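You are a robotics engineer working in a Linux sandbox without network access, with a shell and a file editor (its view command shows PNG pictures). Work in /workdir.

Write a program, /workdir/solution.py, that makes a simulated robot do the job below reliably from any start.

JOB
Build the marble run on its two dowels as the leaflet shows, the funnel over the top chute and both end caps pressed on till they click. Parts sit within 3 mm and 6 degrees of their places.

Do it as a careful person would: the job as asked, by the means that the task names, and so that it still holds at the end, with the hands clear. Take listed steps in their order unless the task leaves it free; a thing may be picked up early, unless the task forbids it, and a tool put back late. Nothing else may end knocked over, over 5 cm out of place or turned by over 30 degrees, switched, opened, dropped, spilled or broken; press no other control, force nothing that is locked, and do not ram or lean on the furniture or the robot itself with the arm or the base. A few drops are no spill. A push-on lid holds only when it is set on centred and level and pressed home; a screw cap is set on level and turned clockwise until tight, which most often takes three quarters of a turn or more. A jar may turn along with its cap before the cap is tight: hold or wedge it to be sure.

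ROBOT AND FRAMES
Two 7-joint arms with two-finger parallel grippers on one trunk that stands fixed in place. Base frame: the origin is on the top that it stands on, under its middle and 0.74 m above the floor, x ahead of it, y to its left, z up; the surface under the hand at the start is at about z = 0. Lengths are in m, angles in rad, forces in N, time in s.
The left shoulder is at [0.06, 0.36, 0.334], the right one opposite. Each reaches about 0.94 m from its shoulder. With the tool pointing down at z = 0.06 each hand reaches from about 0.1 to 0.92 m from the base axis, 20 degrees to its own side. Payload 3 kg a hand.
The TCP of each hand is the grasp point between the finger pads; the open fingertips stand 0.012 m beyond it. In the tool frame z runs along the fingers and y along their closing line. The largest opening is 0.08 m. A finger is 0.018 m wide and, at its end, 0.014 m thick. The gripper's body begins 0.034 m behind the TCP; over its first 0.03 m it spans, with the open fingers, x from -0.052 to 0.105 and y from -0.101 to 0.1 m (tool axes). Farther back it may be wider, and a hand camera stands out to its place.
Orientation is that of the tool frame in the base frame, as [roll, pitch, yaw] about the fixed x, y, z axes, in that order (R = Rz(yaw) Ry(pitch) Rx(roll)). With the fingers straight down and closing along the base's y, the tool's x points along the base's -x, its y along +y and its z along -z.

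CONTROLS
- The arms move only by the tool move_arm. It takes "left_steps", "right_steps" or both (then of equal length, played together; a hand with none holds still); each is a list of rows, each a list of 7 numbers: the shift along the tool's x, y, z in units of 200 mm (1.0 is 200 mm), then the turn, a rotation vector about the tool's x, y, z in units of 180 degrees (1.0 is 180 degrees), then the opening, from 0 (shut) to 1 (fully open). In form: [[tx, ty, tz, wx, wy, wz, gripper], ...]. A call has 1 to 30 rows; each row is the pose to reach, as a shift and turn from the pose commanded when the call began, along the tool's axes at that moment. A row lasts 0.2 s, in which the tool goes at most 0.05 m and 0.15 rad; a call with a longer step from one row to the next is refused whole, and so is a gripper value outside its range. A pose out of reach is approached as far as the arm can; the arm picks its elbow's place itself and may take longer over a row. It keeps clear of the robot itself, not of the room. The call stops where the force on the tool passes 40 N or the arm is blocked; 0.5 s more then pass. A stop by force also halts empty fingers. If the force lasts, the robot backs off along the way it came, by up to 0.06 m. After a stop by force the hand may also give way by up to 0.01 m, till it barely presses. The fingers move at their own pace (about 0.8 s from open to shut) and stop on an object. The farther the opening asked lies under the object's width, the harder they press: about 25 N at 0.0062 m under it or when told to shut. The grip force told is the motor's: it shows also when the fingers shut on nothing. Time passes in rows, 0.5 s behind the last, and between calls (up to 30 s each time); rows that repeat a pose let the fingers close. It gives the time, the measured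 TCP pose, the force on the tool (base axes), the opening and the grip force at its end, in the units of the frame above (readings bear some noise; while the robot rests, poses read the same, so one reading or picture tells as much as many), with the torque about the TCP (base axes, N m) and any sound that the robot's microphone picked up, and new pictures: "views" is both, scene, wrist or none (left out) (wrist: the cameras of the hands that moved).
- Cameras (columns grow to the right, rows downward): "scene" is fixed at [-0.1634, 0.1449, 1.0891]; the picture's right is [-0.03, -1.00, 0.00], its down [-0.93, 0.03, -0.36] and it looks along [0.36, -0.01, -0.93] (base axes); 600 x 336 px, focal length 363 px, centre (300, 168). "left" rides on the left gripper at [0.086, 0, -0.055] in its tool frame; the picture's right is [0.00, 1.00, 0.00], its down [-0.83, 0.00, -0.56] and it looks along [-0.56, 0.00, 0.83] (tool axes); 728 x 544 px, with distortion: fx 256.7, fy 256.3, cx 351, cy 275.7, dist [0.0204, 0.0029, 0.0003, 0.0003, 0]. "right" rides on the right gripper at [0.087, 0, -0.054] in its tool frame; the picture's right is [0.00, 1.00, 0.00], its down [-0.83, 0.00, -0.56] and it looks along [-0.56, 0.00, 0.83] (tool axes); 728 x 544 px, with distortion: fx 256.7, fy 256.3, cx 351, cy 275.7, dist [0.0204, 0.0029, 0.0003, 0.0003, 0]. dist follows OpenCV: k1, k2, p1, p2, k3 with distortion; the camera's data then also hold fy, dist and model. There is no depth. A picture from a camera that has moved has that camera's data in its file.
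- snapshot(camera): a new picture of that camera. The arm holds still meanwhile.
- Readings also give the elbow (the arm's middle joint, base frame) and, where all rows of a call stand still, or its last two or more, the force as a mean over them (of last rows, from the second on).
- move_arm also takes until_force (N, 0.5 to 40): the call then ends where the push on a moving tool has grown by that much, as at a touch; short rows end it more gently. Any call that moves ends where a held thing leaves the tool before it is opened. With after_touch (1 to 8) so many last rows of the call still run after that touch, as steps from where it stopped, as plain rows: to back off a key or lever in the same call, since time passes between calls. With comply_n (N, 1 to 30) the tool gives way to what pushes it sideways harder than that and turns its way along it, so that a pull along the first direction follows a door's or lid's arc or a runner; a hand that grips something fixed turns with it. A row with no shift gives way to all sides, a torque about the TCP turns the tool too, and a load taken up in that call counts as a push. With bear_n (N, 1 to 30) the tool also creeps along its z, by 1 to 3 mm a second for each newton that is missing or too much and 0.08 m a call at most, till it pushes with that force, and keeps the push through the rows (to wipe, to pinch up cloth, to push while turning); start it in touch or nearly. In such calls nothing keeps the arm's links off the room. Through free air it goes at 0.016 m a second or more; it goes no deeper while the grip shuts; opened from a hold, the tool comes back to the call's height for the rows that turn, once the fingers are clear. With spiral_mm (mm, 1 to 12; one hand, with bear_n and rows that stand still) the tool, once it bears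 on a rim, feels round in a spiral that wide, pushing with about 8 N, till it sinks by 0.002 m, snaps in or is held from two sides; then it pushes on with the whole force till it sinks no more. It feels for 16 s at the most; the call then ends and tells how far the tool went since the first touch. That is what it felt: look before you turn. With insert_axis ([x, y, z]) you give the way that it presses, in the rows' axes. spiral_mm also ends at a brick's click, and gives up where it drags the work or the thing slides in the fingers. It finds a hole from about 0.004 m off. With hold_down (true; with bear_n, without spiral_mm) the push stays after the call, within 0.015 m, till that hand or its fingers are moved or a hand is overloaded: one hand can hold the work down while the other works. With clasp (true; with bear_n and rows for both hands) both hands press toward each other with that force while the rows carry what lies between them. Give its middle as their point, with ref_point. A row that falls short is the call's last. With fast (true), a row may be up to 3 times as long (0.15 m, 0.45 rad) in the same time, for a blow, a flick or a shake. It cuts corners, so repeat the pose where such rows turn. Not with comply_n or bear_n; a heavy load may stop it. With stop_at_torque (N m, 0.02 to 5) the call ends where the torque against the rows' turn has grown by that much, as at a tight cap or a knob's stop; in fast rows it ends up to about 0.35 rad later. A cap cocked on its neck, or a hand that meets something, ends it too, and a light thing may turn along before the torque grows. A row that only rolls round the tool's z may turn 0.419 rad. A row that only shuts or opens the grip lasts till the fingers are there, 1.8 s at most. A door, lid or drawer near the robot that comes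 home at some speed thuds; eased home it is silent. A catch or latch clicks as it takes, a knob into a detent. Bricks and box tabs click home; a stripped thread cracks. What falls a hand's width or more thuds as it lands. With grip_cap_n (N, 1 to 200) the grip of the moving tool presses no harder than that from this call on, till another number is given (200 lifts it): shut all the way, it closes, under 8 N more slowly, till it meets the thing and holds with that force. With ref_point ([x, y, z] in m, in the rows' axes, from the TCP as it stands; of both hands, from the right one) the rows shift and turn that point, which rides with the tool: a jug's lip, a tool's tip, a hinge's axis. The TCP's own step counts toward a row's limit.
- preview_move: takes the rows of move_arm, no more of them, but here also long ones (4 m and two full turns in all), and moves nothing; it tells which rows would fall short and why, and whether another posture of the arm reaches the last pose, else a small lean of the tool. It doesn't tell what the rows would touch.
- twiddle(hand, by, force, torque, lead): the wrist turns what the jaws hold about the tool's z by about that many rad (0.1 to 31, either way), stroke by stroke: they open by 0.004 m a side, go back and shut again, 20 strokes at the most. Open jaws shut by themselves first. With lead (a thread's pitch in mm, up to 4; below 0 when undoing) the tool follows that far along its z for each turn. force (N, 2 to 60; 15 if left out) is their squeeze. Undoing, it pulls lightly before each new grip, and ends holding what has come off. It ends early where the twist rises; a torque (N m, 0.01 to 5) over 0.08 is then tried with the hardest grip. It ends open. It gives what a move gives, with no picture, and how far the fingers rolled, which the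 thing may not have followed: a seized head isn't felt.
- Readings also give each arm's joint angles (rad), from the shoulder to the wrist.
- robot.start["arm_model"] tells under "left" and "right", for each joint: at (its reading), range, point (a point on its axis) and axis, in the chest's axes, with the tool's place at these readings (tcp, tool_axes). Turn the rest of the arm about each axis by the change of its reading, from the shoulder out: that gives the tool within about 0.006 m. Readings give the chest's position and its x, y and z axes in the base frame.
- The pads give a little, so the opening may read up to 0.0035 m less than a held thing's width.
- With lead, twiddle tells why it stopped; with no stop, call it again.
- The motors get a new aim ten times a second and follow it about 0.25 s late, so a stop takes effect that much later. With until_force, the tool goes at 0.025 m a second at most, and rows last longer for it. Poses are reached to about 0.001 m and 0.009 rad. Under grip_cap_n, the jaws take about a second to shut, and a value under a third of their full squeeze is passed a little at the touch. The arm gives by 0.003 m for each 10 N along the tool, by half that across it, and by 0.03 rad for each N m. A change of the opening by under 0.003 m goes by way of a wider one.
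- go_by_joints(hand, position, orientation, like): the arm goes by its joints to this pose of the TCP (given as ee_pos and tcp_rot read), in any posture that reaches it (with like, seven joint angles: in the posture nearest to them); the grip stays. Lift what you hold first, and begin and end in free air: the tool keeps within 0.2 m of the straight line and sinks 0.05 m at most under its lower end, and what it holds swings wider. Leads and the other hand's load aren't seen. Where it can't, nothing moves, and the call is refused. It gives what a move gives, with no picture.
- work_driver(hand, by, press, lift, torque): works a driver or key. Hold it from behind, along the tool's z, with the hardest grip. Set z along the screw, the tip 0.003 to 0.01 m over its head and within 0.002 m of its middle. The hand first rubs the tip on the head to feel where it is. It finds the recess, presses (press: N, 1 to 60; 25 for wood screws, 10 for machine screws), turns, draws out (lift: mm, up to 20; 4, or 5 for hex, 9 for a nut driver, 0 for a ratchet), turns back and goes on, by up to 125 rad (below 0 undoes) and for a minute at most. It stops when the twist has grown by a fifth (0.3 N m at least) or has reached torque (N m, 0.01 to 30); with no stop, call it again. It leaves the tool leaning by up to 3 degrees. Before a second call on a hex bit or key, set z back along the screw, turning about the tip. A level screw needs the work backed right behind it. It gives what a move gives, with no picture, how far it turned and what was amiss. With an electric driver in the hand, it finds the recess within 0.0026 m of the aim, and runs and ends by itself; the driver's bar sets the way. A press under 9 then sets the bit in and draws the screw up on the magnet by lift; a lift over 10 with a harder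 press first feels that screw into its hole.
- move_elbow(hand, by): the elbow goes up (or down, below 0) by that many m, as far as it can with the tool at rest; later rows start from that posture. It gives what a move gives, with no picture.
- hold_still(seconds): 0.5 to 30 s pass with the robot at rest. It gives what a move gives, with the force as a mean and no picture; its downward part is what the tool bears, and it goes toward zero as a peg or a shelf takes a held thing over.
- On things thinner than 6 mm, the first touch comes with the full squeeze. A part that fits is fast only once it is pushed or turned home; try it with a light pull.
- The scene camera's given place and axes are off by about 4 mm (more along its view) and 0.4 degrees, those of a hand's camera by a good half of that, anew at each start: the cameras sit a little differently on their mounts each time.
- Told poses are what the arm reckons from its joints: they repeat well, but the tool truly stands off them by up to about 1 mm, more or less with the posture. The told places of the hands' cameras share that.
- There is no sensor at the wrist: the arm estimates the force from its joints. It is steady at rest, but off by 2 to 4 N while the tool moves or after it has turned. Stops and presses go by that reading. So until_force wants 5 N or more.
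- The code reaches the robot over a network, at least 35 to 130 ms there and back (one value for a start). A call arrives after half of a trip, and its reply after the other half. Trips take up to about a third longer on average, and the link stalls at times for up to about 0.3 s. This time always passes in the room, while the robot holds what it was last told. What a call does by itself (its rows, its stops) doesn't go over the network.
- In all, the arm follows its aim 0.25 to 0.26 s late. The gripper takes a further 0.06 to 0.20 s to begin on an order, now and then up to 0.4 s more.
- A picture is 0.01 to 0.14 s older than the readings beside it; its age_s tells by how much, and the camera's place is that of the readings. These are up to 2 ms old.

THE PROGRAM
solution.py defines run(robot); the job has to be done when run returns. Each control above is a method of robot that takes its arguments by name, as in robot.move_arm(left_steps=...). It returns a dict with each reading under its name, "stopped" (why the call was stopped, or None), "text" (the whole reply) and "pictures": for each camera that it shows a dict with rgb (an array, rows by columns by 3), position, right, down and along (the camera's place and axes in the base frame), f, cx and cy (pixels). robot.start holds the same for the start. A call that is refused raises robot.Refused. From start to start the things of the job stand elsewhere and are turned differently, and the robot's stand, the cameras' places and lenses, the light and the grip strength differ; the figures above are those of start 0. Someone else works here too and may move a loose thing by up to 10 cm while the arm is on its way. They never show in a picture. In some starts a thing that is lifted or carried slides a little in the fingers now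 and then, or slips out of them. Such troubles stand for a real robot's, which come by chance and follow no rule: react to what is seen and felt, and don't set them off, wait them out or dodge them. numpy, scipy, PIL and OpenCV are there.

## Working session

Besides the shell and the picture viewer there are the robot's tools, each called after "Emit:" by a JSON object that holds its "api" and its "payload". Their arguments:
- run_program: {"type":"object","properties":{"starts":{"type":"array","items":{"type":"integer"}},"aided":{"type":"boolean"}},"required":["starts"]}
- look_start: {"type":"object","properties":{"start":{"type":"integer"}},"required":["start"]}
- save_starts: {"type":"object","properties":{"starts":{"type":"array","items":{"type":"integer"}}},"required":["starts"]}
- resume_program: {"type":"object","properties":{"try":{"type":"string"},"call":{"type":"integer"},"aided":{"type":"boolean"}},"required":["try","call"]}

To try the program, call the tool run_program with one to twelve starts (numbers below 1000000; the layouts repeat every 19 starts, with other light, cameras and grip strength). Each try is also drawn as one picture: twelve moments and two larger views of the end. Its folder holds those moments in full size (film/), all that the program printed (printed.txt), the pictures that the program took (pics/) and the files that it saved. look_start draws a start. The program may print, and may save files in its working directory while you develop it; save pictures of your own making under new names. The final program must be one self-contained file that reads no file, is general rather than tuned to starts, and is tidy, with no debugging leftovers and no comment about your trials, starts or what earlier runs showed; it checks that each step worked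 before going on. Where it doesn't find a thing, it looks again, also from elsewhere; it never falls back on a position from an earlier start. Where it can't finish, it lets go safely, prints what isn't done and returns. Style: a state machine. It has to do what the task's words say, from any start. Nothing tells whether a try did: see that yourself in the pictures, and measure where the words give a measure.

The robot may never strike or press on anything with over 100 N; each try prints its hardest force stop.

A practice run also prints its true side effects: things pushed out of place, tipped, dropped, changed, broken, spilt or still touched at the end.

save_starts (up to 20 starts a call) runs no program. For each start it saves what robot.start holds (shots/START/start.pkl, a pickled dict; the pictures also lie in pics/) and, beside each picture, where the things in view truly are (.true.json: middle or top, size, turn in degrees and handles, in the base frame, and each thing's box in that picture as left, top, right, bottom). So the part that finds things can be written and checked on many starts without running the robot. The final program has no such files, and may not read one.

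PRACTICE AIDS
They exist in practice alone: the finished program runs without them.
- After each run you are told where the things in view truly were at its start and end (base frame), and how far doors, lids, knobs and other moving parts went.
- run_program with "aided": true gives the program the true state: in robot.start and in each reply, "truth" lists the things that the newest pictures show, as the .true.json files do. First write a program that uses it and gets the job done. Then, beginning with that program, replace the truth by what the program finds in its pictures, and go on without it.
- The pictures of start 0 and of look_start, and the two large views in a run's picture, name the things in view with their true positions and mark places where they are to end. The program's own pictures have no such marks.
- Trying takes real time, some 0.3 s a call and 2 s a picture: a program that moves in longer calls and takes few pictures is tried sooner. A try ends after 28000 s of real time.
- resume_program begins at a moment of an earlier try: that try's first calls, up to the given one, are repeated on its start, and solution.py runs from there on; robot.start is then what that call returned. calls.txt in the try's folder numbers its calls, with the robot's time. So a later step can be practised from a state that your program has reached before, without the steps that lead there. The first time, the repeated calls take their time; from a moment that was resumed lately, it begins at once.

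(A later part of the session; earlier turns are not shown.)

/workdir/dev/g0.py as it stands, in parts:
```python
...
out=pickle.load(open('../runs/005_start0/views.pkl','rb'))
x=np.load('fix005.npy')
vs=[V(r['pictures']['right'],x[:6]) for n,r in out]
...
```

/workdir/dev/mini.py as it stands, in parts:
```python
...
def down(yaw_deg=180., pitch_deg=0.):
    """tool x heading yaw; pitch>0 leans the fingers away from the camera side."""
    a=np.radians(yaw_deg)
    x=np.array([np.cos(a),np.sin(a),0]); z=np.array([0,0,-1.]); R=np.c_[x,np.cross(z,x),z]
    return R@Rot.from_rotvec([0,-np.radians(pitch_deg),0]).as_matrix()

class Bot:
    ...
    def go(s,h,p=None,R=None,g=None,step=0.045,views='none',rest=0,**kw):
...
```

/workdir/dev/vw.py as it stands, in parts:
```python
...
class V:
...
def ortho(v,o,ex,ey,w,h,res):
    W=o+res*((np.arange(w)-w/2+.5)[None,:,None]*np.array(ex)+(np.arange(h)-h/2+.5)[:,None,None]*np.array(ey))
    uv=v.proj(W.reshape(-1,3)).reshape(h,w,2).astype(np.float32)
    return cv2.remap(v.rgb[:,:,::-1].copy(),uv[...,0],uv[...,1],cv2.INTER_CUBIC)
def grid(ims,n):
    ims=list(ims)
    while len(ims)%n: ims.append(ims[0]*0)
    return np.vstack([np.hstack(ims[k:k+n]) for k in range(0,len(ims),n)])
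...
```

```bash
cd /workdir; cat runs/006*/printed.txt | sed 's/  */ /g' | sed "s/'stops so far[^']*'//" | cut -c1-330 | grep -v "None [0-9.]* [0-9.]* \[\]$" ; grep -c . runs/006*/printed.txt;  grep -o "w 0.0[0-9]* None [1-9][0-9.]*" runs/006*/printed.txt | uniq | tr '\n' ';' | cut -c1-900
```

```text
go right [0.365 0.013 0.12 ] err [ 0.2 0.6 65.2] [-1.6 1. -3.6] F [0.0, -0.9, -1.2] w 0.0288 stopped in row 1 (right hand): the force on the tool changed by as much as was asked; the commanded pose now lies on the row's line, as far along as the tool got 24.4 25.9 ["stopped in row 1 (right hand): the force on the tool changed by
 TRUTH [('catch cup', [0.365, 0.013, 0.178], -45.0, 0), ('marble run base', [0.36, 0.09, 0.123], -87.0, 0)]
go right [0.365 0.013 0.05 ] err [ 0.4 -0.4 97.8] [ 3. -1.6 7.2] F [0.2, 1.1, 1.1] w 0.0288 stopped in row 2 (right hand): the force on the tool changed by as much as was asked; the commanded pose now lies on the row's line, as far along as the tool got 25.5 36.3 ["stopped in row 2 (right hand): the force on the tool changed by 
 TRUTH [('catch cup', [0.365, 0.013, 0.14], -134.0, 0), ('marble run base', [0.36, 0.089, 0.123], -87.0, 0)]
go right [0.365 0.205 0.272] err [0.3 0.7 9.7] [-0.8 -2.4 0.5] F [-0.3, -0.2, 2.3] w 0.0195 stopped in row 1 (right hand): the force on the tool changed by as much as was asked; the commanded pose now lies on the row's line, as far along as the tool got 25.2 70.1 ["stopped in row 1 (right hand): the force on the tool changed by 
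go right [0.365 0.205 0.221] err [ 0.3 0.7 60.4] [-0.7 1.9 -0. ] F [-0.3, 0.1, -0.5] w 0.0195 stopped in row 1 (right hand): the force on the tool changed by as much as was asked; the commanded pose now lies on the row's line, as far along as the tool got 25.5 71.2 ["stopped in row 1 (right hand): the force on the tool changed b
go right [0.3653 0.2057 0.2814] err [0. 0. 0.] [ 0.7 -1.9 0. ] F [-0.4, 0.1, -0.8] w 0.0405 None 0.1 72.6 ['heard: thud']
 TRUTH [('medium spacer', [0.456, 0.25, 0.009], -62.0, 90), ('marble run base', [0.36, 0.089, 0.123], -87.0, 0)]
go right [ 0.365 -0.015 0.198] err [-0.7 -0.7 10.6] [-1.5 -0.5 -3.5] F [-0.1, 0.6, 0.6] w 0.0182 stopped in row 1 (right hand): the force on the tool changed by as much as was asked; the commanded pose now lies on the row's line, as far along as the tool got 25.5 90.8 ["stopped in row 1 (right hand): the force on the tool change
go right [ 0.365 -0.015 0.167] err [-0.7 -0.6 41.6] [0. 0. 0.] F [-1.5, -0.8, 1.5] w 0.0182 stopped in row 1 (right hand): the force on the tool changed by as much as was asked; the commanded pose now lies on the row's line, as far along as the tool got 25.0 91.8 ["stopped in row 1 (right hand): the force on the tool changed by 
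go right [ 0.3643 -0.0156 0.2086] err [ 0. 0. -0.1] [0. 0. 0.] F [-1.4, -0.2, 0.2] w 0.0403 None 0.2 93.2 ['heard: thud']
 TRUTH [('short spacer', [0.404, 0.0, 0.027], -178.0, 90), ('short spacer', [0.502, -0.029, 0.012], 147.0, 0), ('short spacer', [0.224, 0.147, 0.012], 57.0, 0), ('marble run base', [0.36, 0.089, 0.123], -87.0, 0)]
go left [0.3551 0.2846 0.097 ] err [ -0.7 -0.9 115.6] [-0.2 5. 1.8] F [1.7, -0.4, -7.4] w 0.04 stopped in row 5 (left hand): the force on the tool passed its limit at 40 N (the readings are from after the stop); the commanded pose is now the measured one 0.0 105.8 [, 'stopped in row 5 (left hand): the force on the tool passed it
go left [0.3551 0.2846 0.037 ] err [ 2.1 -2.2 170.8] [-61.4 -17.4 -11. ] F [2.3, 0.7, -6.1] w 0.04 stopped in row 3 (left hand): the force on the tool passed its limit at 43 N (the readings are from after the stop); the commanded pose is now the measured one 0.0 106.8 [, 'stopped in row 3 (left hand): the force on the tool passe
go left [0.3551 0.2846 0.077 ] err [ 5.9 -3.9 127.5] [-30.8 -12.5 -1.3] F [1.4, 0.7, -6.4] w 0.014 stopped in row 2 (left hand): the force on the tool passed its limit at 40 N (the readings are from after the stop); the commanded pose is now the measured one 0.0 109.2 [, 'stopped in row 2 (left hand): the force on the tool passe
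 TRUTH [('marble chute', [0.412, 0.471, 0.013], -12.0, 7), ('marble chute', [0.369, 0.334, 0.034], -173.0, 0), ('marble chute', [0.375, 0.288, 0.034], -173.0, 0), ('marble run base', [0.359, 0.09, 0.123], -88.0, 0)]
 TRUTH [('marble chute', [0.412, 0.471, 0.013], -12.0, 7), ('marble chute', [0.369, 0.334, 0.034], -173.0, 0), ('marble chute', [0.375, 0.288, 0.034], -173.0, 0), ('marble run base', [0.359, 0.09, 0.123], -88.0, 0)]
 TRUTH [('marble chute', [0.412, 0.471, 0.013], -12.0, 7), ('marble chute', [0.369, 0.334, 0.034], -173.0, 0), ('marble chute', [0.375, 0.288, 0.034], -173.0, 0), ('marble run base', [0.359, 0.09, 0.123], -88.0, 0)]
 
77
w 0.0288 None 24.8;w 0.0288 None 25.0;w 0.0288 None 25.2;w 0.0288 None 24.6;w 0.0288 None 24.7;w 0.0288 None 25.5;w 0.0285 None 25.6;w 0.0288 None 25.0;w 0.0288 None 24.9;w 0.0288 None 25.2;w 0.0288 None 25.3;w 0.0288 None 25.0;w 0.0288 None 24.9;w 0.0288 None 24.7;w 0.0288 None 25.1;w 0.0288 None 25.0;w 0.0195 None 24.5;w 0.0195 None 25.7;w 0.0195 None 24.8;w 0.0195 None 25.2;w 0.0195 None 24.2;w 0.0182 None 24.8;w 0.0182 None 25.4;w 0.0182 None 24.9;w 0.0182 None 24.4;w 0.0182 None 25.0;w 0.0 None 19.4;
```

View /workdir/runs/006_start0/film.png

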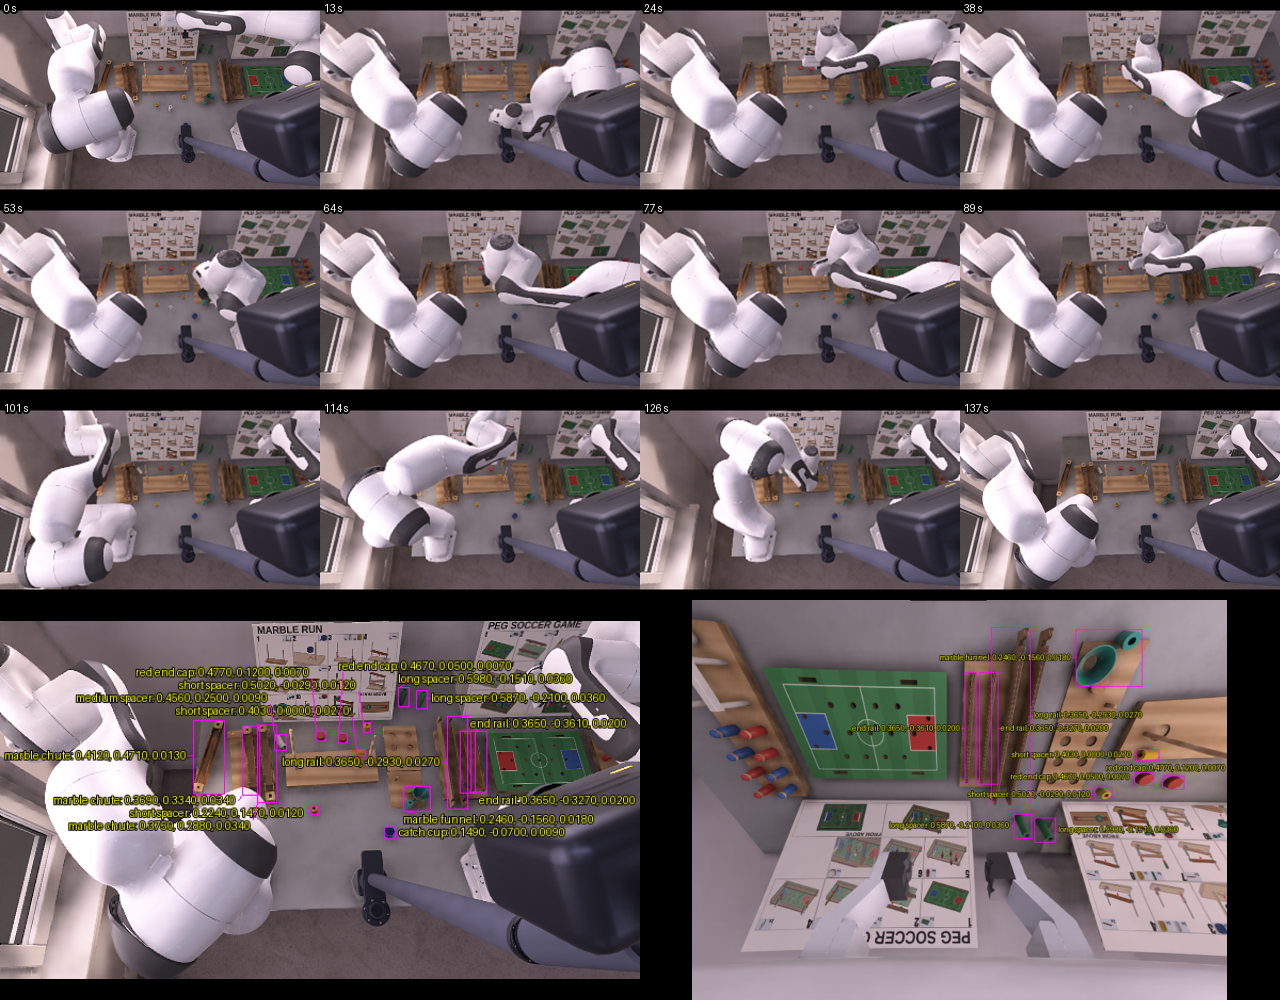

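```bash
cd /workdir && cat dev/mini.py > solution.py; cat >> solution.py <<'EOF'

def run(robot):
    b=Bot(robot); out=[]
    A=np.array([.365,.205,.246]); B=np.array([.365,-.015,.192]); Z=np.array([0,0,1.])
    def v(name):
        r=robot.move_arm(right_steps=[[0,0,0,0,0,0,1]]*3,views='wrist'); out.append((name,'right',r))
    b.go('right',[0.38,-0.03,0.44],down(270,62))
    b.go('left',[0.38,0.27,0.30],down(180)); v('a')
    b.go('left',[0.38,0.27,0.30],down(90)); v('b')
    b.go('left',[0.38,0.27,0.30],down(0)); v('c')
    b.go('left',[0.38,0.27,0.30],down(140))
    b.go('left',[0.38,0.27,0.30],down(270)); v('d')
    b.go('left',[0.38,0.27,0.30],down(180))
    b.go('left',[0.45,0.36,0.20],down(180)); v('e')
    b.go('right',[0.40,0.08,0.42],down(270,100))
    b.go('left',[0.45,0.40,0.45],down(180))
    b.go('left',[0.42,0.20,0.62],down(90,40)); v('f')
    b.go('left',[0.35,0.45,0.5],down(150))
    b.go('left',[0.25,0.62,0.35],down(200))
    pickle.dump((robot.start,out),open('views.pkl','wb'))
    h='right'
    b.go(h,[0.365,0.1,0.33],down(270),g=0.3)
    R=down(270)
    for x,y in [(-.02,0),(-.03,0),(-.04,0),(-.05,0),(-.06,0),(-.075,0),(-.03,.05),(-.045,.05),(-.03,-.05),(-.045,-.05),(-.03,.085),(-.045,.085),(-.03,-.085),(-.045,-.085),(0,.095),(0,-.095)]:
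        p=A-R@[x,y,0]
        b.go(h,p+Z*0.02); b.go(h,p-Z*0.025)
        r=b.go(h,p-Z*0.14,until_force=5,views='wrist')
        T=[(t['centre'],t['yaw']) for t in r['truth'] if 'base' in t['name']]
        print('PROBE',x,y,round(r['right_ee_pos'][2]-A[2],4),bool(r['stopped']),T)
        if T:
            c,a=T[0]; a=np.radians(a); A[:2]=np.array(c[:2])-0.11*np.array([np.cos(a),np.sin(a)])
        b.go(h,p+Z*0.02)
    print(" "*2500)
EOF
```

```text
(no output)
```

Emit:
{"api": "run_program", "payload": {"starts": [0], "aided": true}}

```text
start 0: the program ran to its end; ended at 155 s after 84 calls; force stops 0; side effects: none; picture: runs/007_start0/film.png
truly, at the start (base frame, m): catch cup middle [0.094, -0.013, 0.009], turned 116.0 degrees; short spacer middle [0.266, -0.015, 0.012], turned -46.0 degrees; medium spacer middle [0.196, 0.07, 0.024], turned 163.0 degrees; marble chute middle [0.412, 0.471, 0.013], turned -12.0 degrees; short spacer middle [0.502, -0.029, 0.012], turned 147.0 degrees; long spacer middle [0.598, -0.151, 0.036], turned -106.0 degrees; marble chute middle [0.369, 0.334, 0.034], turned -173.0 degrees; short spacer middle [0.224, 0.147, 0.012], turned 57.0 degrees; long spacer middle [0.587, -0.21, 0.036], turned -59.0 degrees; marble chute middle [0.375, 0.287, 0.034], turned -173.0 degrees; marble funnel middle [0.246, -0.156, 0.018], turned -53.0 degrees; red end cap middle [0.477, 0.12, 0.007], turned 174.0 degrees; red end cap middle [0.467, 0.05, 0.007], turned 144.0 degrees; marble run leaflet middle [0.629, 0.095, 0.133], turned -90.0 degrees; chute rest middle [0.369, 0.334, 0.022], turned -83.0 degrees; marble run base middle [0.365, 0.095, 0.123], turned -90.0 degrees
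truly, at the end (base frame, m): catch cup middle [0.094, -0.013, 0.009], turned 116.0 degrees; short spacer middle [0.266, -0.015, 0.012], turned -46.0 degrees; medium spacer middle [0.196, 0.07, 0.024], turned 163.0 degrees; marble chute middle [0.412, 0.471, 0.013], turned -12.0 degrees; short spacer middle [0.502, -0.029, 0.012], turned 147.0 degrees; long spacer middle [0.598, -0.151, 0.036], turned -106.0 degrees; marble chute middle [0.369, 0.334, 0.034], turned -173.0 degrees; short spacer middle [0.224, 0.147, 0.012], turned 57.0 degrees; marble chute middle [0.375, 0.287, 0.034], turned -173.0 degrees; marble funnel middle [0.246, -0.156, 0.018], turned -53.0 degrees; red end cap middle [0.477, 0.12, 0.007], turned 174.0 degrees; red end cap middle [0.467, 0.05, 0.007], turned 144.0 degrees; marble run base middle [0.364, 0.096, 0.123], turned -90.0 degrees; chute rest middle [0.369, 0.334, 0.022], turned -83.0 degrees; marble run leaflet middle [0.629, 0.095, 0.133], turned -90.0 degrees; spacer rack middle [0.365, -0.135, 0.015], turned -90.0 degrees
truly, parts that move: second window handle turns from 0 (shut) to 90 (open) degrees: 0 at the start, 0 to 0 on the way, 0 at the end
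```

```bash
cd /workdir; grep -E "PROBE|reach|limit" runs/007*/printed.txt | cut -c1-250; cd dev; python3 -c "
from vw import *
s,out=pickle.load(open('../runs/007_start0/views.pkl','rb'))
cv2.imwrite('/tmp/a.png',grid([cv2.resize(r['pictures']['right']['rgb'][::-1,::-1,::-1][110:460,190:560],None,fx=1.4,fy=1.4) for n,h,r in out],3))"
```

```text
PROBE -0.02 0 -0.0377 True [([0.365, 0.095, 0.123], -90.0)]
PROBE -0.03 0 -0.0446 True [([0.365, 0.095, 0.123], -90.0)]
PROBE -0.04 0 -0.0448 True [([0.365, 0.095, 0.123], -90.0)]
PROBE -0.05 0 -0.0447 True [([0.365, 0.095, 0.123], -90.0)]
PROBE -0.06 0 -0.1403 False [([0.365, 0.095, 0.123], -90.0)]
PROBE -0.075 0 -0.1398 False [([0.365, 0.095, 0.123], -90.0)]
PROBE -0.03 0.05 -0.1401 False [([0.365, 0.095, 0.123], -90.0)]
PROBE -0.045 0.05 -0.14 False [([0.365, 0.095, 0.123], -90.0)]
PROBE -0.03 -0.05 -0.1011 True [([0.365, 0.095, 0.123], -90.0)]
PROBE -0.045 -0.05 -0.1399 False [([0.365, 0.095, 0.123], -90.0)]
PROBE -0.03 0.085 -0.1397 False [([0.365, 0.095, 0.123], -90.0)]
PROBE -0.045 0.085 -0.1389 False [([0.365, 0.095, 0.123], -90.0)]
PROBE -0.03 -0.085 -0.1018 True [([0.364, 0.096, 0.123], -90.0)]
PROBE -0.045 -0.085 -0.1402 False [([0.364, 0.096, 0.123], -90.0)]
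PROBE 0 0.095 -0.0346 True [([0.364, 0.096, 0.123], -90.0)]
PROBE 0 -0.095 -0.0342 True [([0.364, 0.096, 0.123], -90.0)]
```

View /tmp/a.png

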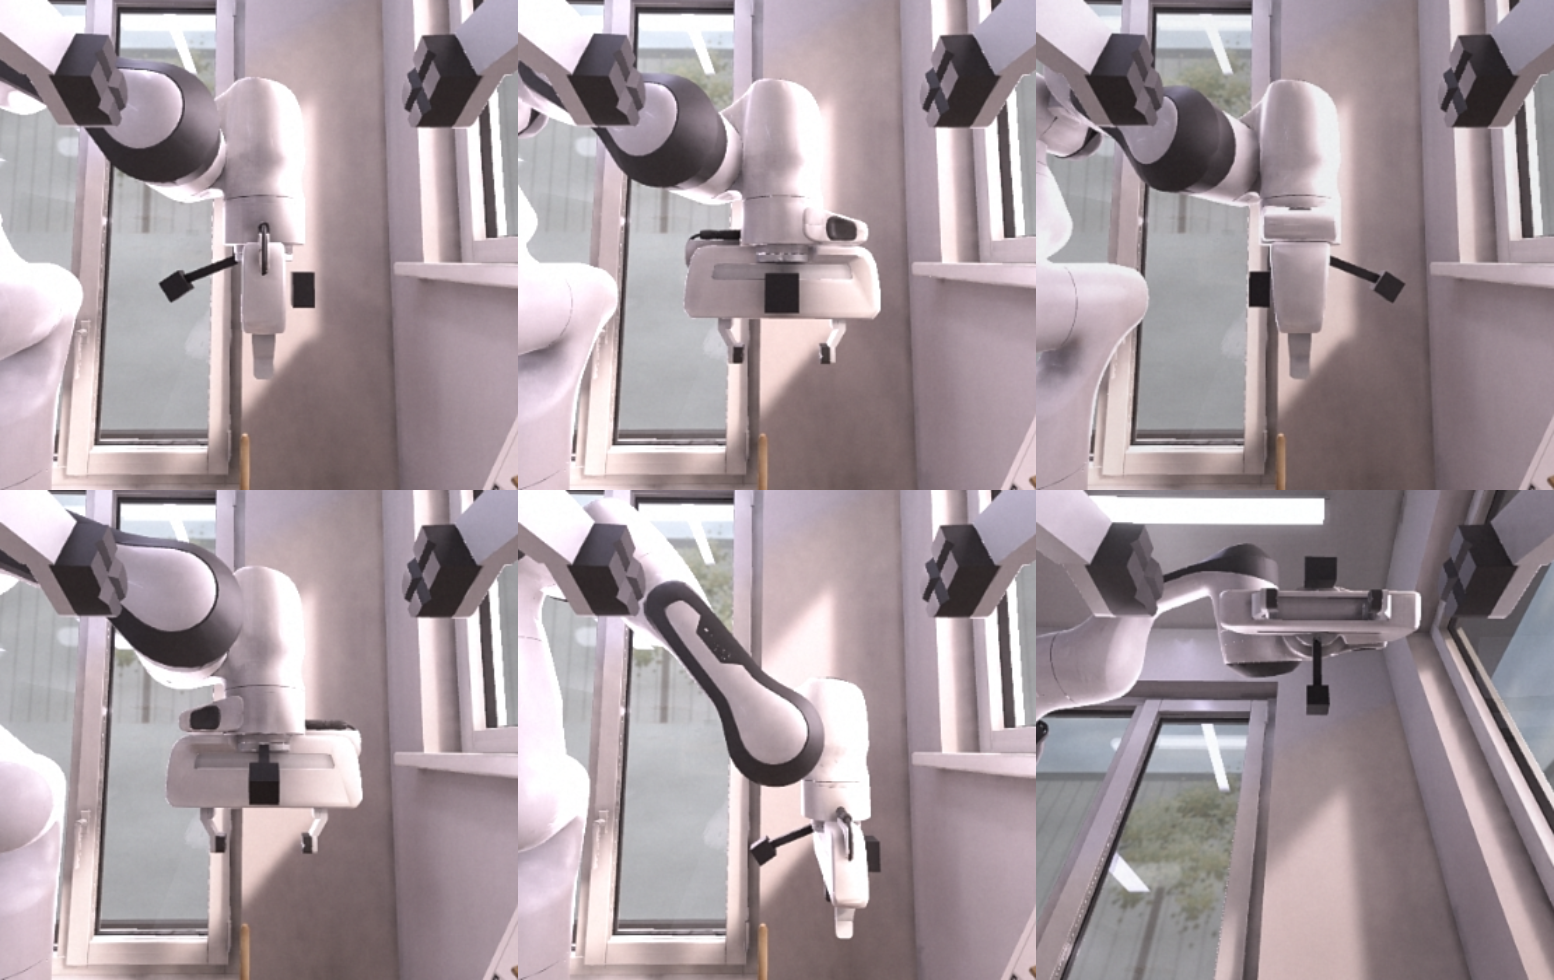

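```bash
cd /workdir/dev; cat > g4.py <<'EOF'
from vw import *
s,out=pickle.load(open('../runs/007_start0/views.pkl','rb'))
fix=np.load('fix005.npy')[:6]
ims=[]
for k,ax,off in [(0,0,0),(1,1,-.052),(3,1,.095)]:
    r=out[k][2]; v=V(r['pictures']['right'],fix)
    p=np.array(r['left_ee_pos']);R=Rot.from_euler('xyz',r['left_tcp_rot']).as_matrix()
    im=ortho(v,p-0.13*R[:,2]+off*R[:,0],R[:,ax],R[:,2],520,640,0.0005)
    im=(255*(im/255)**0.7).astype(np.uint8)
    for u in range(-120,121,20):
        cv2.line(im,(260+2*u,0),(260+2*u,640),(0,200,0),1); cv2.putText(im,str(u),(245+2*u,12),0,0.4,(0,0,255),1)
    for z in range(-280,21,20):
        cv2.line(im,(0,580+2*z),(520,580+2*z),(0,200,0),1); cv2.putText(im,str(z),(0,578+2*z),0,0.4,(0,0,255),1)
    ims.append(im); print(r['left_joint angles'])
cv2.imwrite('/tmp/a.png',grid(ims,3))
EOF
python3 g4.py
```

```text
[-0.155, -0.71, 0.421, 2.759, 0.309, 1.07, 0.017]
[0.173, -0.656, 0.101, 2.768, 0.073, 1.03, -1.358]
[-0.471, -0.843, 0.705, 2.737, 0.553, 1.173, 1.379]
```

View /tmp/a.png

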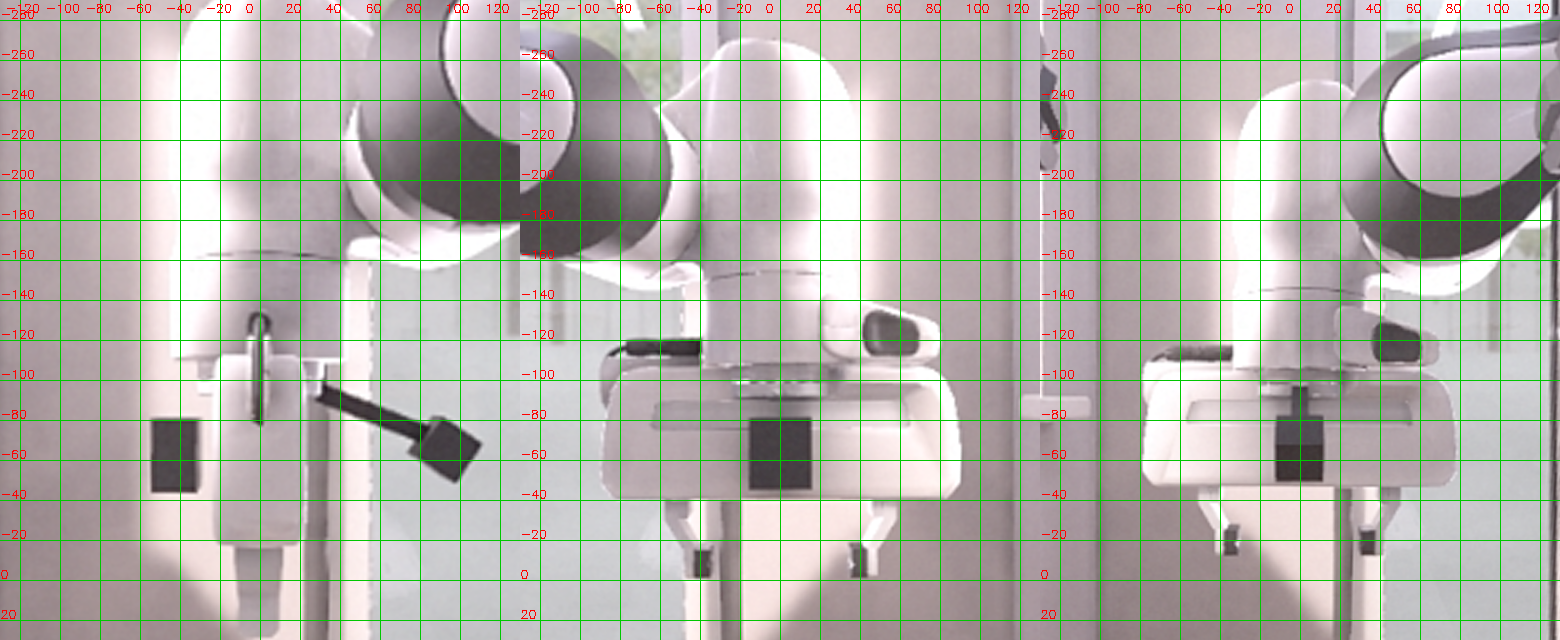

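```bash
cd /workdir/dev; df -h /workdir | tail -1; mkdir -p src; cat > src/10_base.py <<'EOF'
import itertools
from dataclasses import dataclass, field

import cv2
import numpy as np
from scipy import ndimage
from scipy.optimize import least_squares
from scipy.spatial import cKDTree
from scipy.spatial.transform import Rotation

MM = 0.001
DEG = np.pi / 180
X, Y, Z = np.eye(3)


# ------------------------------------------------------------------ geometry

def turn(rotvec):
    return Rotation.from_rotvec(rotvec).as_matrix()


def rotvec(rotation):
    return Rotation.from_matrix(rotation).as_rotvec()


def norm(v):
    return np.sqrt(np.sum(np.square(v), axis=-1))


def unit(v):
    return v / (norm(v)[..., None] + 1e-12)


def wrap(angle):
    return (angle + np.pi) % (2 * np.pi) - np.pi


def pose(position=(0, 0, 0), rotation=np.eye(3)):
    """A 4 x 4 rigid transform."""
    T = np.eye(4)
    T[:3, :3], T[:3, 3] = rotation, position
    return T


def inverse(T):
    return np.linalg.inv(T)


def apply(T, points):
    return np.asarray(points) @ T[:3, :3].T + T[:3, 3]


def shifted(T, shift):
    return pose(T[:3, 3] + shift, T[:3, :3])


def at_height(T, z):
    return shifted(T, (z - T[2, 3]) * Z)


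def tool_down(yaw, pitch=0.0):
    """Fingers down, camera on the side `yaw`; a pitch below 0 raises the camera."""
    return turn(yaw * Z) @ turn(np.pi * X) @ turn(-pitch * Y)


def heading(v):
    return np.arctan2(v[..., 1], v[..., 0])


def box_distance(points, low, high):
    low, high = np.float32(low) * MM, np.float32(high) * MM
    d = np.maximum(low - points, points - high)
    return norm(np.maximum(d, 0)) + np.minimum(d.max(axis=-1), 0)


def rod_distance(points, a, b, radius):
    t = np.clip((points - a) @ (b - a) / ((b - a) @ (b - a)), 0, 1)
    return norm(points - a - t[:, None] * (b - a)) - radius
EOF
cat > src/20_arm.py <<'EOF'
# ------------------------------------------------------------------ the arms

FULL_OPENING = 0.08
TRAVEL_Z = 0.33          # TCP height at which hand and load clear everything on the table


class Trouble(Exception):
    """A step did not go as expected."""


class Lost(Trouble):
    """The held part has left the fingers."""


class Chain:
    """Kinematics and shape of one arm; the methods work on stacks of postures."""

    def __init__(self, start, side):
        model = start["arm_model"][side]
        chest = pose(start["chest position"], np.transpose(start["chest axes"]))
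        self.at = np.array(model["at"])
        self.low, self.high = np.transpose(model["range"])
        self.points = apply(chest, model["point"])
        self.axes = unit(np.array(model["axis"]) @ chest[:3, :3].T)
        self.tool = chest @ pose(model["tcp"], turn(rotvec(np.transpose(model["tool_axes"]))))
        self.shoulder = self.points[0]
        self.sense = np.sign(self.axes[0, 2])       # the two arms mirror each other

    def forward(self, q):
        """Tool poses, and each joint's point and axis."""
        R, t = np.tile(np.eye(3), (len(q), 1, 1)), np.zeros((len(q), 3))
        points, axes = [], []
        for i, (point, axis) in enumerate(zip(self.points, self.axes)):
            points.append(R @ point + t)
            axes.append(R @ axis)
            R = R @ turn((q[:, i] - self.at[i])[:, None] * axis)
            t = points[-1] - R @ point
        T = np.tile(np.eye(4), (len(q), 1, 1))
        T[:, :3, :3], T[:, :3, 3] = R, t
        return T @ self.tool, np.stack(points, 1), np.stack(axes, 1)

    def polar(self, T):
        """Bearing and distance from the shoulder, and the wrist's turn within its range."""
        out = T[..., :3, 3] - self.shoulder
        middle = -self.sense * (self.low[6] + self.high[6]) / 2
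        twist = heading(T[..., :3, 1]) - np.pi / 2 - heading(out)
        return heading(out), norm(out[..., :2]), wrap(twist - middle) + middle

    def solve(self, T, q=None):
        """Postures for tool poses, with the elbow upright if no first guess is given.

        Also tells which of the poses are in reach."""
        pull = 0.5 if q is None else 0.0
        if q is None:
            bearing, distance, twist = self.polar(T)
            q = np.tile([0, 0, 0, 2.3, 0, 0.7, 0], (len(T), 1))
            q[:, 0], q[:, 1], q[:, 6] = self.sense * bearing, 2 * (distance - 0.45), -self.sense * twist
        low, high = self.low + 0.03, self.high - 0.03
        low[3] = 0.7
        q = np.clip(q, low, high)
        for round_ in range(22):
            now, points, axes = self.forward(q)
            error = np.hstack([T[:, :3, 3] - now[:, :3, 3],
                               0.3 * rotvec(T[:, :3, :3] @ now[:, :3, :3].transpose(0, 2, 1))])
            J = np.concatenate([np.cross(axes, now[:, None, :3, 3] - points), 0.3 * axes], 2)
            free = np.ones_like(q)
            for _ in range(2):
                wish = -pull * (round_ < 14) * q * free * [0, 0, 1, 0, 0, 0, 0]
                Jf = J * free[..., None]
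                rest = error - np.einsum("nij,ni->nj", Jf, wish)
                gain = np.linalg.solve(Jf.transpose(0, 2, 1) @ Jf + 1e-4 * np.eye(6), rest[..., None])
                step = wish + (Jf @ gain)[..., 0]
                free = free * ~((q >= high) & (step > 0) | (q <= low) & (step < 0))
            q = np.clip(q + step / np.maximum(1, np.abs(step).max(1, keepdims=True) / 0.4), low, high)
        return q, norm(error) < 0.3 * MM

    def hand_distance(self, points, opening):
        """Distances of points (tool frame) from the fingers and from the rest of the hand."""
        folded = np.abs(points)
        folded[:, 1] -= opening / 2
        folded[:, 2] = points[:, 2]
        back = (folded[:, 1] - 14 * MM - 0.2 * (12 * MM - points[:, 2])) * 0.98
        fingers = np.maximum(box_distance(folded, (-10, 0, -40), (10, 26, 12)), back)
        bulge = np.clip(-0.19 * (points[:, 2] + 34 * MM), 0, 32 * MM - 0.12 * np.abs(points[:, 1]) - 20 * MM)
        slimmed = np.c_[folded[:, 0] - np.maximum(bulge, 0), points[:, 1:]]
        mirrored = points * [1, self.sense, 1]
        camera = (points - np.array([92.5, 0, -65]) * MM) @ turn(-34 * DEG * Y)
        body = np.min([box_distance(slimmed, (-40, -103, -126), (20, 103, -34)),
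                       box_distance(points, (-53, -16, -81), (-20, 16, -44)),
                       box_distance(mirrored, (-34, -90, -140), (34, 0, -100)),
                       box_distance(camera, (-13, -13, -13), (13, 13, 13)),
                       rod_distance(points, np.array([25, 0, -95]) * MM, np.array([88, 0, -70]) * MM, 5 * MM),
                       box_distance(np.c_[norm(points[:, :2]), points[:, 2]], (-45, -290), (45, -100))], 0)
        return fingers, body

    def link_distance(self, points, joints, axes):
        """Distances of points (base frame) from the wrist and the forearm in one posture."""
        wrist, across, back = joints[5], self.sense * axes[5], -self.sense * axes[4]
        return np.min([rod_distance(points, wrist - 0.02 * across, wrist + 0.085 * across, 0.056),
                       rod_distance(points, wrist + 0.08 * across, wrist + 0.04 * across + 0.2 * back, 0.048),
                       rod_distance(points, wrist + 0.19 * back, wrist + 0.38 * back, 0.062)], 0)


class Arm:
    """Moves one arm to poses in the base frame and takes its camera's pictures."""

    def __init__(self, robot, side):
        self.robot, self.side = robot, side
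        self.chain = Chain(robot.start, side)
        self.reply = robot.start
        self.aim = self.pose
        self.opening = FULL_OPENING
        self.mount = np.eye(4)      # the camera's true pose in its told frame
        self.parked = False

    @property
    def pose(self):
        rotation = Rotation.from_euler("xyz", self.reply[self.side + "_tcp_rot"])
        return pose(self.reply[self.side + "_ee_pos"], rotation.as_matrix())

    @property
    def joints(self):
        return np.array(self.reply[self.side + "_joint angles"])

    @property
    def width(self):
        return self.reply[self.side + "_gripper_width"]

    def follow(self, path, views="none", **options):
        """Play poses as rows. Tells whether a touch that was asked for ended them early."""
        path = list(path)
        while path:
            batch, path = path[:30], path[30:]
            steps = [inverse(self.aim) @ T for T in batch]
            rows = [np.r_[S[:3, 3] / 0.2, rotvec(S[:3, :3]) / np.pi, self.opening / FULL_OPENING].tolist()
                    for S in steps]
            self.reply = self.robot.move_arm(**{self.side + "_steps": rows},
                                             views="none" if path else views, **options)
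            stopped, short = self.reply["stopped"], "out of reach" in self.reply["text"]
            if stopped and "as much as was asked" in stopped:
                line = unit(batch[-1][:3, 3] - self.aim[:3, 3])
                self.aim = shifted(self.aim, line * (line @ (self.pose - self.aim)[:3, 3]))
                return True
            self.aim = self.pose if stopped or short or "bear_n" in options else batch[-1]
            if stopped or short:
                raise Trouble(stopped or f"the {self.side} hand fell short of its pose")
        return False

    def line(self, goal, step=0.04, start=None):
        """Poses along the straight way to a goal."""
        start = self.aim if start is None else start
        shift, swing = goal[:3, 3] - start[:3, 3], rotvec(goal[:3, :3] @ start[:3, :3].T)
        count = int(max(norm(shift) / step, norm(swing) / 0.13)) + 1
        return [pose(start[:3, 3] + s * shift, turn(s * swing) @ start[:3, :3])
                for s in np.arange(1, count + 1) / count]

    def arc(self, goal):
        """Poses that lead up, round the shoulder at travel height, and down to a goal."""
        top = max(TRAVEL_Z, goal[2, 3])
        ends = []
        for T in (self.aim, goal):
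            bearing, distance, twist = self.chain.polar(T)
            lean = rotvec(tool_down(bearing + twist + np.pi).T @ T[:3, :3])
            ends.append(np.r_[bearing, distance, bearing + twist + np.pi, lean])
        change = np.abs(ends[1] - ends[0])
        way = np.hypot(change[0] * max(ends[0][1], ends[1][1]), change[1])
        path = self.line(at_height(self.aim, top))
        for bearing, distance, yaw, *lean in np.linspace(
                *ends, int(max(way / 0.045, (change[2] + norm(change[3:])) / 0.14)) + 2)[1:]:
            place = self.chain.shoulder[:2] + distance * np.array([np.cos(bearing), np.sin(bearing)])
            path.append(pose([*place, top], tool_down(yaw) @ turn(lean)))
        return path + self.line(goal, start=path[-1])

    def move(self, goal, step=0.04, rest=0, **options):
        return self.follow(self.line(goal, step) + [goal] * rest, **options)

    def grip(self, opening):
        self.opening = min(opening, FULL_OPENING)
        self.follow([self.aim] * 3)

    def look(self, path=()):
        """Follow a path, let the arm settle and take a picture."""
        path = list(path) or [self.aim]
        self.follow(path + path[-1:] * 4, views="wrist")
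        picture = self.reply["pictures"].get(self.side) \
            or self.robot.snapshot(camera=self.side)["pictures"][self.side]
        return View(picture, self)

    def set_posture(self, joints):
        """With the tool in free air, swing the elbow back if it has strayed from a posture."""
        if np.abs(self.joints - joints).max() < 0.2:
            return
        angles = Rotation.from_matrix(self.aim[:3, :3]).as_euler("xyz")
        try:
            self.reply = self.robot.go_by_joints(hand=self.side, position=self.aim[:3, 3].tolist(),
                                                 orientation=angles.tolist(), like=joints.tolist())
        except self.robot.Refused:
            return
        if self.reply["stopped"]:
            self.aim = self.pose
            raise Trouble(self.reply["stopped"])

    def park(self):
        """Swing out sideways, clear of the other arm's work."""
        if not self.parked:
            bearing = -self.chain.sense * 75 * DEG
            place = self.chain.shoulder + 0.36 * np.array([np.cos(bearing), np.sin(bearing), 0])
            goal = at_height(pose(place, tool_down(bearing + np.pi)), TRAVEL_Z)
            self.follow(self.arc(goal))
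            self.set_posture(self.chain.solve(goal[None])[0][0])
            self.parked = True
EOF
cat > rec.py <<'EOF'


# ---- development recorder
import pickle as _pk, time as _time
class _Rec:
    def __init__(s, r):
        s._r = r; s.start = r.start; s.Refused = r.Refused; s._f = open('log.pkl', 'wb'); s.n = 0
        s._put('start', {}, r.start); s.truth = r.start.get('truth')
    def _put(s, name, kw, rep):
        d = dict(rep); d['pictures'] = {k: {a: b for a, b in v.items() if a != 'rgb'} for k, v in rep.get('pictures', {}).items()}
        _pk.dump((name, kw, d), s._f); s._f.flush()
    def __getattr__(s, name):
        def call(**kw):
            s.n += 1
            try: rep = getattr(s._r, name)(**kw)
            except s._r.Refused as e:
                s._put(name, kw, {'refused': str(e)}); print(f'  [{s.n}] REFUSED', name, e); raise
            s._put(name, kw, rep); s.truth = rep.get('truth')
            extra = [l for l in rep['text'].split('\n') if not l.startswith(('left_', 'right_', 'chest', 'time_s', 'left joints', 'right joints', 'stops so far', 'every row', 'taken'))]
            if extra: print(f'  [{s.n}]', name, ' | '.join(extra)[:260])
            return rep
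        return call
_run = run
def run(robot):
    global REC
    np.set_printoptions(precision=1, suppress=True, linewidth=200)
    REC = _Rec(robot); t = _time.time()
    try: _run(REC)
    finally:
        print('real', round(_time.time() - t), 'cpu', round(_time.process_time())); print(' ' * 2500)
EOF
cat > exp_survey.py <<'EOF'

class View:
    def __init__(s,p,a): pass
SURVEY = {"right": [(0.55, -0.22, 200, -20), (0.30, -0.20, 250, -25), (0.38, -0.05, 290, -5), (0.27, 0.02, 180, -25), (0.52, 0.05, 170, -10)],
          "left": [(0.33, 0.55, 200, -25), (0.55, 0.42, 170, -20), (0.50, 0.18, 120, -10), (0.36, 0.28, 70, -5), (0.30, 0.20, 180, -25)]}
def run(robot):
    np.set_printoptions(precision=2)
    arms={s:Arm(robot,s) for s in ('left','right')}
    for a in arms.values(): a.move(at_height(a.aim,max(TRAVEL_Z,a.aim[2,3])))
    for s,o in (('right','left'),('left','right')):
        arms[o].park(); a=arms[s]; a.parked=False
        print('park',arms[o].joints,arms[o].chain.solve(arms[o].aim[None]),(arms[o].pose-arms[o].aim)[:3,3]*1000)
        for x,y,yaw,pitch in SURVEY[s]:
            T=pose([x,y,TRAVEL_Z],tool_down(yaw*DEG,pitch*DEG))
            path=a.arc(T); q=a.joints[None]
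            for P in path: q,_=a.chain.solve(P[None],q)
            a.look(path)
            print(s,a.joints,'sim',q[0],'canon',a.chain.solve(T[None]),(a.pose-T)[:3,3]*1000)
EOF
cat src/10_base.py src/20_arm.py exp_survey.py rec.py > ../solution.py
```

```text
/dev/vda        252G  1.6G   80G   2% /
```

Emit:
{"api": "run_program", "payload": {"starts": [19], "aided": true}}

```text
start 19: the program ran to its end; ended at 52 s after 16 calls; force stops 0; side effects: none; picture: runs/008_start19/film.png
truly, at the start (base frame, m): catch cup middle [0.094, -0.013, 0.009], turned 116.0 degrees; short spacer middle [0.266, -0.015, 0.012], turned -46.0 degrees; medium spacer middle [0.196, 0.07, 0.024], turned 163.0 degrees; marble chute middle [0.412, 0.471, 0.013], turned -12.0 degrees; short spacer middle [0.502, -0.029, 0.012], turned 148.0 degrees; long spacer middle [0.598, -0.151, 0.036], turned -106.0 degrees; marble chute middle [0.369, 0.335, 0.034], turned -173.0 degrees; short spacer middle [0.224, 0.147, 0.012], turned 57.0 degrees; long spacer middle [0.587, -0.21, 0.036], turned -59.0 degrees; marble chute middle [0.375, 0.287, 0.034], turned -173.0 degrees; marble funnel middle [0.246, -0.156, 0.018], turned -53.0 degrees; red end cap middle [0.477, 0.12, 0.007], turned 174.0 degrees; red end cap middle [0.467, 0.05, 0.007], turned 144.0 degrees; marble run leaflet middle [0.629, 0.095, 0.133], turned -90.0 degrees; marble run base middle [0.365, 0.095, 0.123], turned -90.0 degrees; chute rest middle [0.369, 0.335, 0.022], turned -83.0 degrees
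truly, at the end (base frame, m): catch cup middle [0.094, -0.013, 0.009], turned 116.0 degrees; short spacer middle [0.266, -0.015, 0.012], turned -46.0 degrees; medium spacer middle [0.196, 0.07, 0.024], turned 163.0 degrees; marble chute middle [0.412, 0.471, 0.013], turned -12.0 degrees; long spacer middle [0.598, -0.151, 0.036], turned -106.0 degrees; marble chute middle [0.369, 0.335, 0.034], turned -173.0 degrees; short spacer middle [0.224, 0.147, 0.012], turned 57.0 degrees; long spacer middle [0.587, -0.21, 0.036], turned -59.0 degrees; marble chute middle [0.375, 0.287, 0.034], turned -173.0 degrees; marble funnel middle [0.246, -0.156, 0.018], turned -53.0 degrees; red end cap middle [0.477, 0.12, 0.007], turned 174.0 degrees; red end cap middle [0.467, 0.05, 0.007], turned 144.0 degrees; white goal middle [0.29, -0.761, 0.04], turned -90.0 degrees; marble run base middle [0.365, 0.095, 0.123], turned -90.0 degrees; chute rest middle [0.369, 0.335, 0.022], turned -83.0 degrees; red peg player middle [0.364, -0.761, 0.032], turned -90.0 degrees
```

```bash
cd /workdir; cat runs/008*/printed.txt | sed 's/  */ /g' | cut -c1-250; ls runs/008*/pics | tr '\n' ' '; cat runs/008*/calls.txt | tr '\n' ';'
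```

```text
park [-1.13 -0.6 -0.16 2.65 -0.1 1.09 0.09] (array([[-1.31, -0.59, 0. , 2.64, -0. , 1.09, -0. ]]), array([ True])) [ 0.47 -0.66 -0.2 ]
right [ 0.39 0.1 -0.11 1.9 -0.01 1.49 -0.06] sim [ 0.41 0.1 -0.13 1.9 -0.01 1.49 -0.07] canon (array([[ 0.29, 0.1 , 0. , 1.9 , -0.02, 1.49, -0.06]]), array([ True])) [-0.3 0.1 -0.1]
right [ 0.66 -0.57 0.07 2.59 -0.18 1.5 -0.47] sim [ 0.63 -0.57 0.09 2.59 -0.17 1.5 -0.48] canon (array([[ 0.72, -0.57, 0.01, 2.59, -0.2 , 1.51, -0.45]]), array([ True])) [ 0. -0.1 0.2]
right [ 0.81 -0.28 -0.01 2.38 -0.1 1.09 -1.07] sim [ 0.83 -0.28 -0.03 2.38 -0.1 1.09 -1.07] canon (array([[ 0.8 , -0.28, 0. , 2.38, -0.09, 1.09, -1.08]]), array([ True])) [-0.3 -0.2 -0.3]
right [ 0.72 -0.19 0.19 2.26 0.38 1.36 0.77] sim [ 0.75 -0.19 0.16 2.26 0.38 1.36 0.77] canon (array([[ 0.92, -0.18, -0. , 2.27, 0.35, 1.35, 0.79]]), array([ True])) [ 0.2 -0.1 -0.1]
right [0.6 0.28 0.1 1.69 0.11 1.29 0.84] sim [0.62 0.28 0.08 1.69 0.12 1.29 0.83] canon (array([[0.69, 0.28, 0. , 1.69, 0.14, 1.29, 0.82]]), array([ True])) [ 0. -0.6 0.3]
park [-1.27 -0.59 -0.03 2.65 -0.02 1.08 0.01] (array([[-1.31, -0.59, -0. , 2.64, 0. , 1.09, -0. ]]), array([ True])) [ 0.18 0.41 -0.1 ]
left [-0.72 -0.4 0.14 2.44 -0.04 1.51 -0.23] sim [-0.71 -0.39 0.14 2.44 -0.05 1.52 -0.23] canon (array([[-0.56, -0.39, 0. , 2.44, -0.09, 1.52, -0.19]]), array([ True])) [-0.3 -0.1 0.1]
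left [-0.46 0.05 0.38 1.97 -0.1 1.46 -0.23] sim [-0.49 0.05 0.41 1.97 -0.11 1.46 -0.22] canon (array([[-0.09, 0.05, 0. , 1.97, -0.09, 1.46, -0.24]]), array([ True])) [ 0.2 -0.9 0.1]
left [-0.17 -0.15 0.57 2.2 -0.02 1.21 -0.65] sim [-0.2 -0.16 0.6 2.2 -0.02 1.21 -0.65] canon (array([[ 0.43, -0.13, 0. , 2.2 , -0.11, 1.22, -0.58]]), array([ True])) [ 0.4 -0.1 0.2]
left [ 0.04 -0.8 0.25 2.77 0.1 1.15 -1.75] sim [ 0.06 -0.8 0.23 2.77 0.08 1.15 -1.73] canon (array([[ 0.3 , -0.78, 0. , 2.77, -0.09, 1.15, -1.58]]), array([ True])) [ 0.1 0. -0.1]
left [-0.39 -0.76 0.73 2.55 0.5 1.69 0.01] sim [-0.39 -0.76 0.72 2.55 0.5 1.69 0.01] canon (array([[ 0.47, -0.56, -0.01, 2.58, 0.18, 1.51, 0.41]]), array([ True])) [ 0. -0.5 0. ]
real 41 cpu 2
 
000_left.json 000_left.png 000_right.json 000_right.png 000_scene.json 000_scene.png 004_right.json 004_right.png 006_right.json 006_right.png 007_right.json 007_right.png 009_right.json 009_right.png 011_right.json 011_right.png 016_left.json 016_left.png 018_left.json 018_left.png 019_left.json 019_left.png 021_left.json 021_left.png 022_left.json 022_left.png 1 1.0 s move_arm;2 2.0 s move_arm;3 5.0 s move_arm;4 8.4 s move_arm;5 11.7 s move_arm;6 15.1 s move_arm;7 20.4 s move_arm;8 23.7 s move_arm;9 30.3 s move_arm;10 31.1 s move_arm;11 33.1 s go_by_joints;12 37.0 s move_arm;13 40.2 s move_arm;14 43.7 s move_arm;15 47.1 s move_arm;16 52.5 s move_arm;
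```

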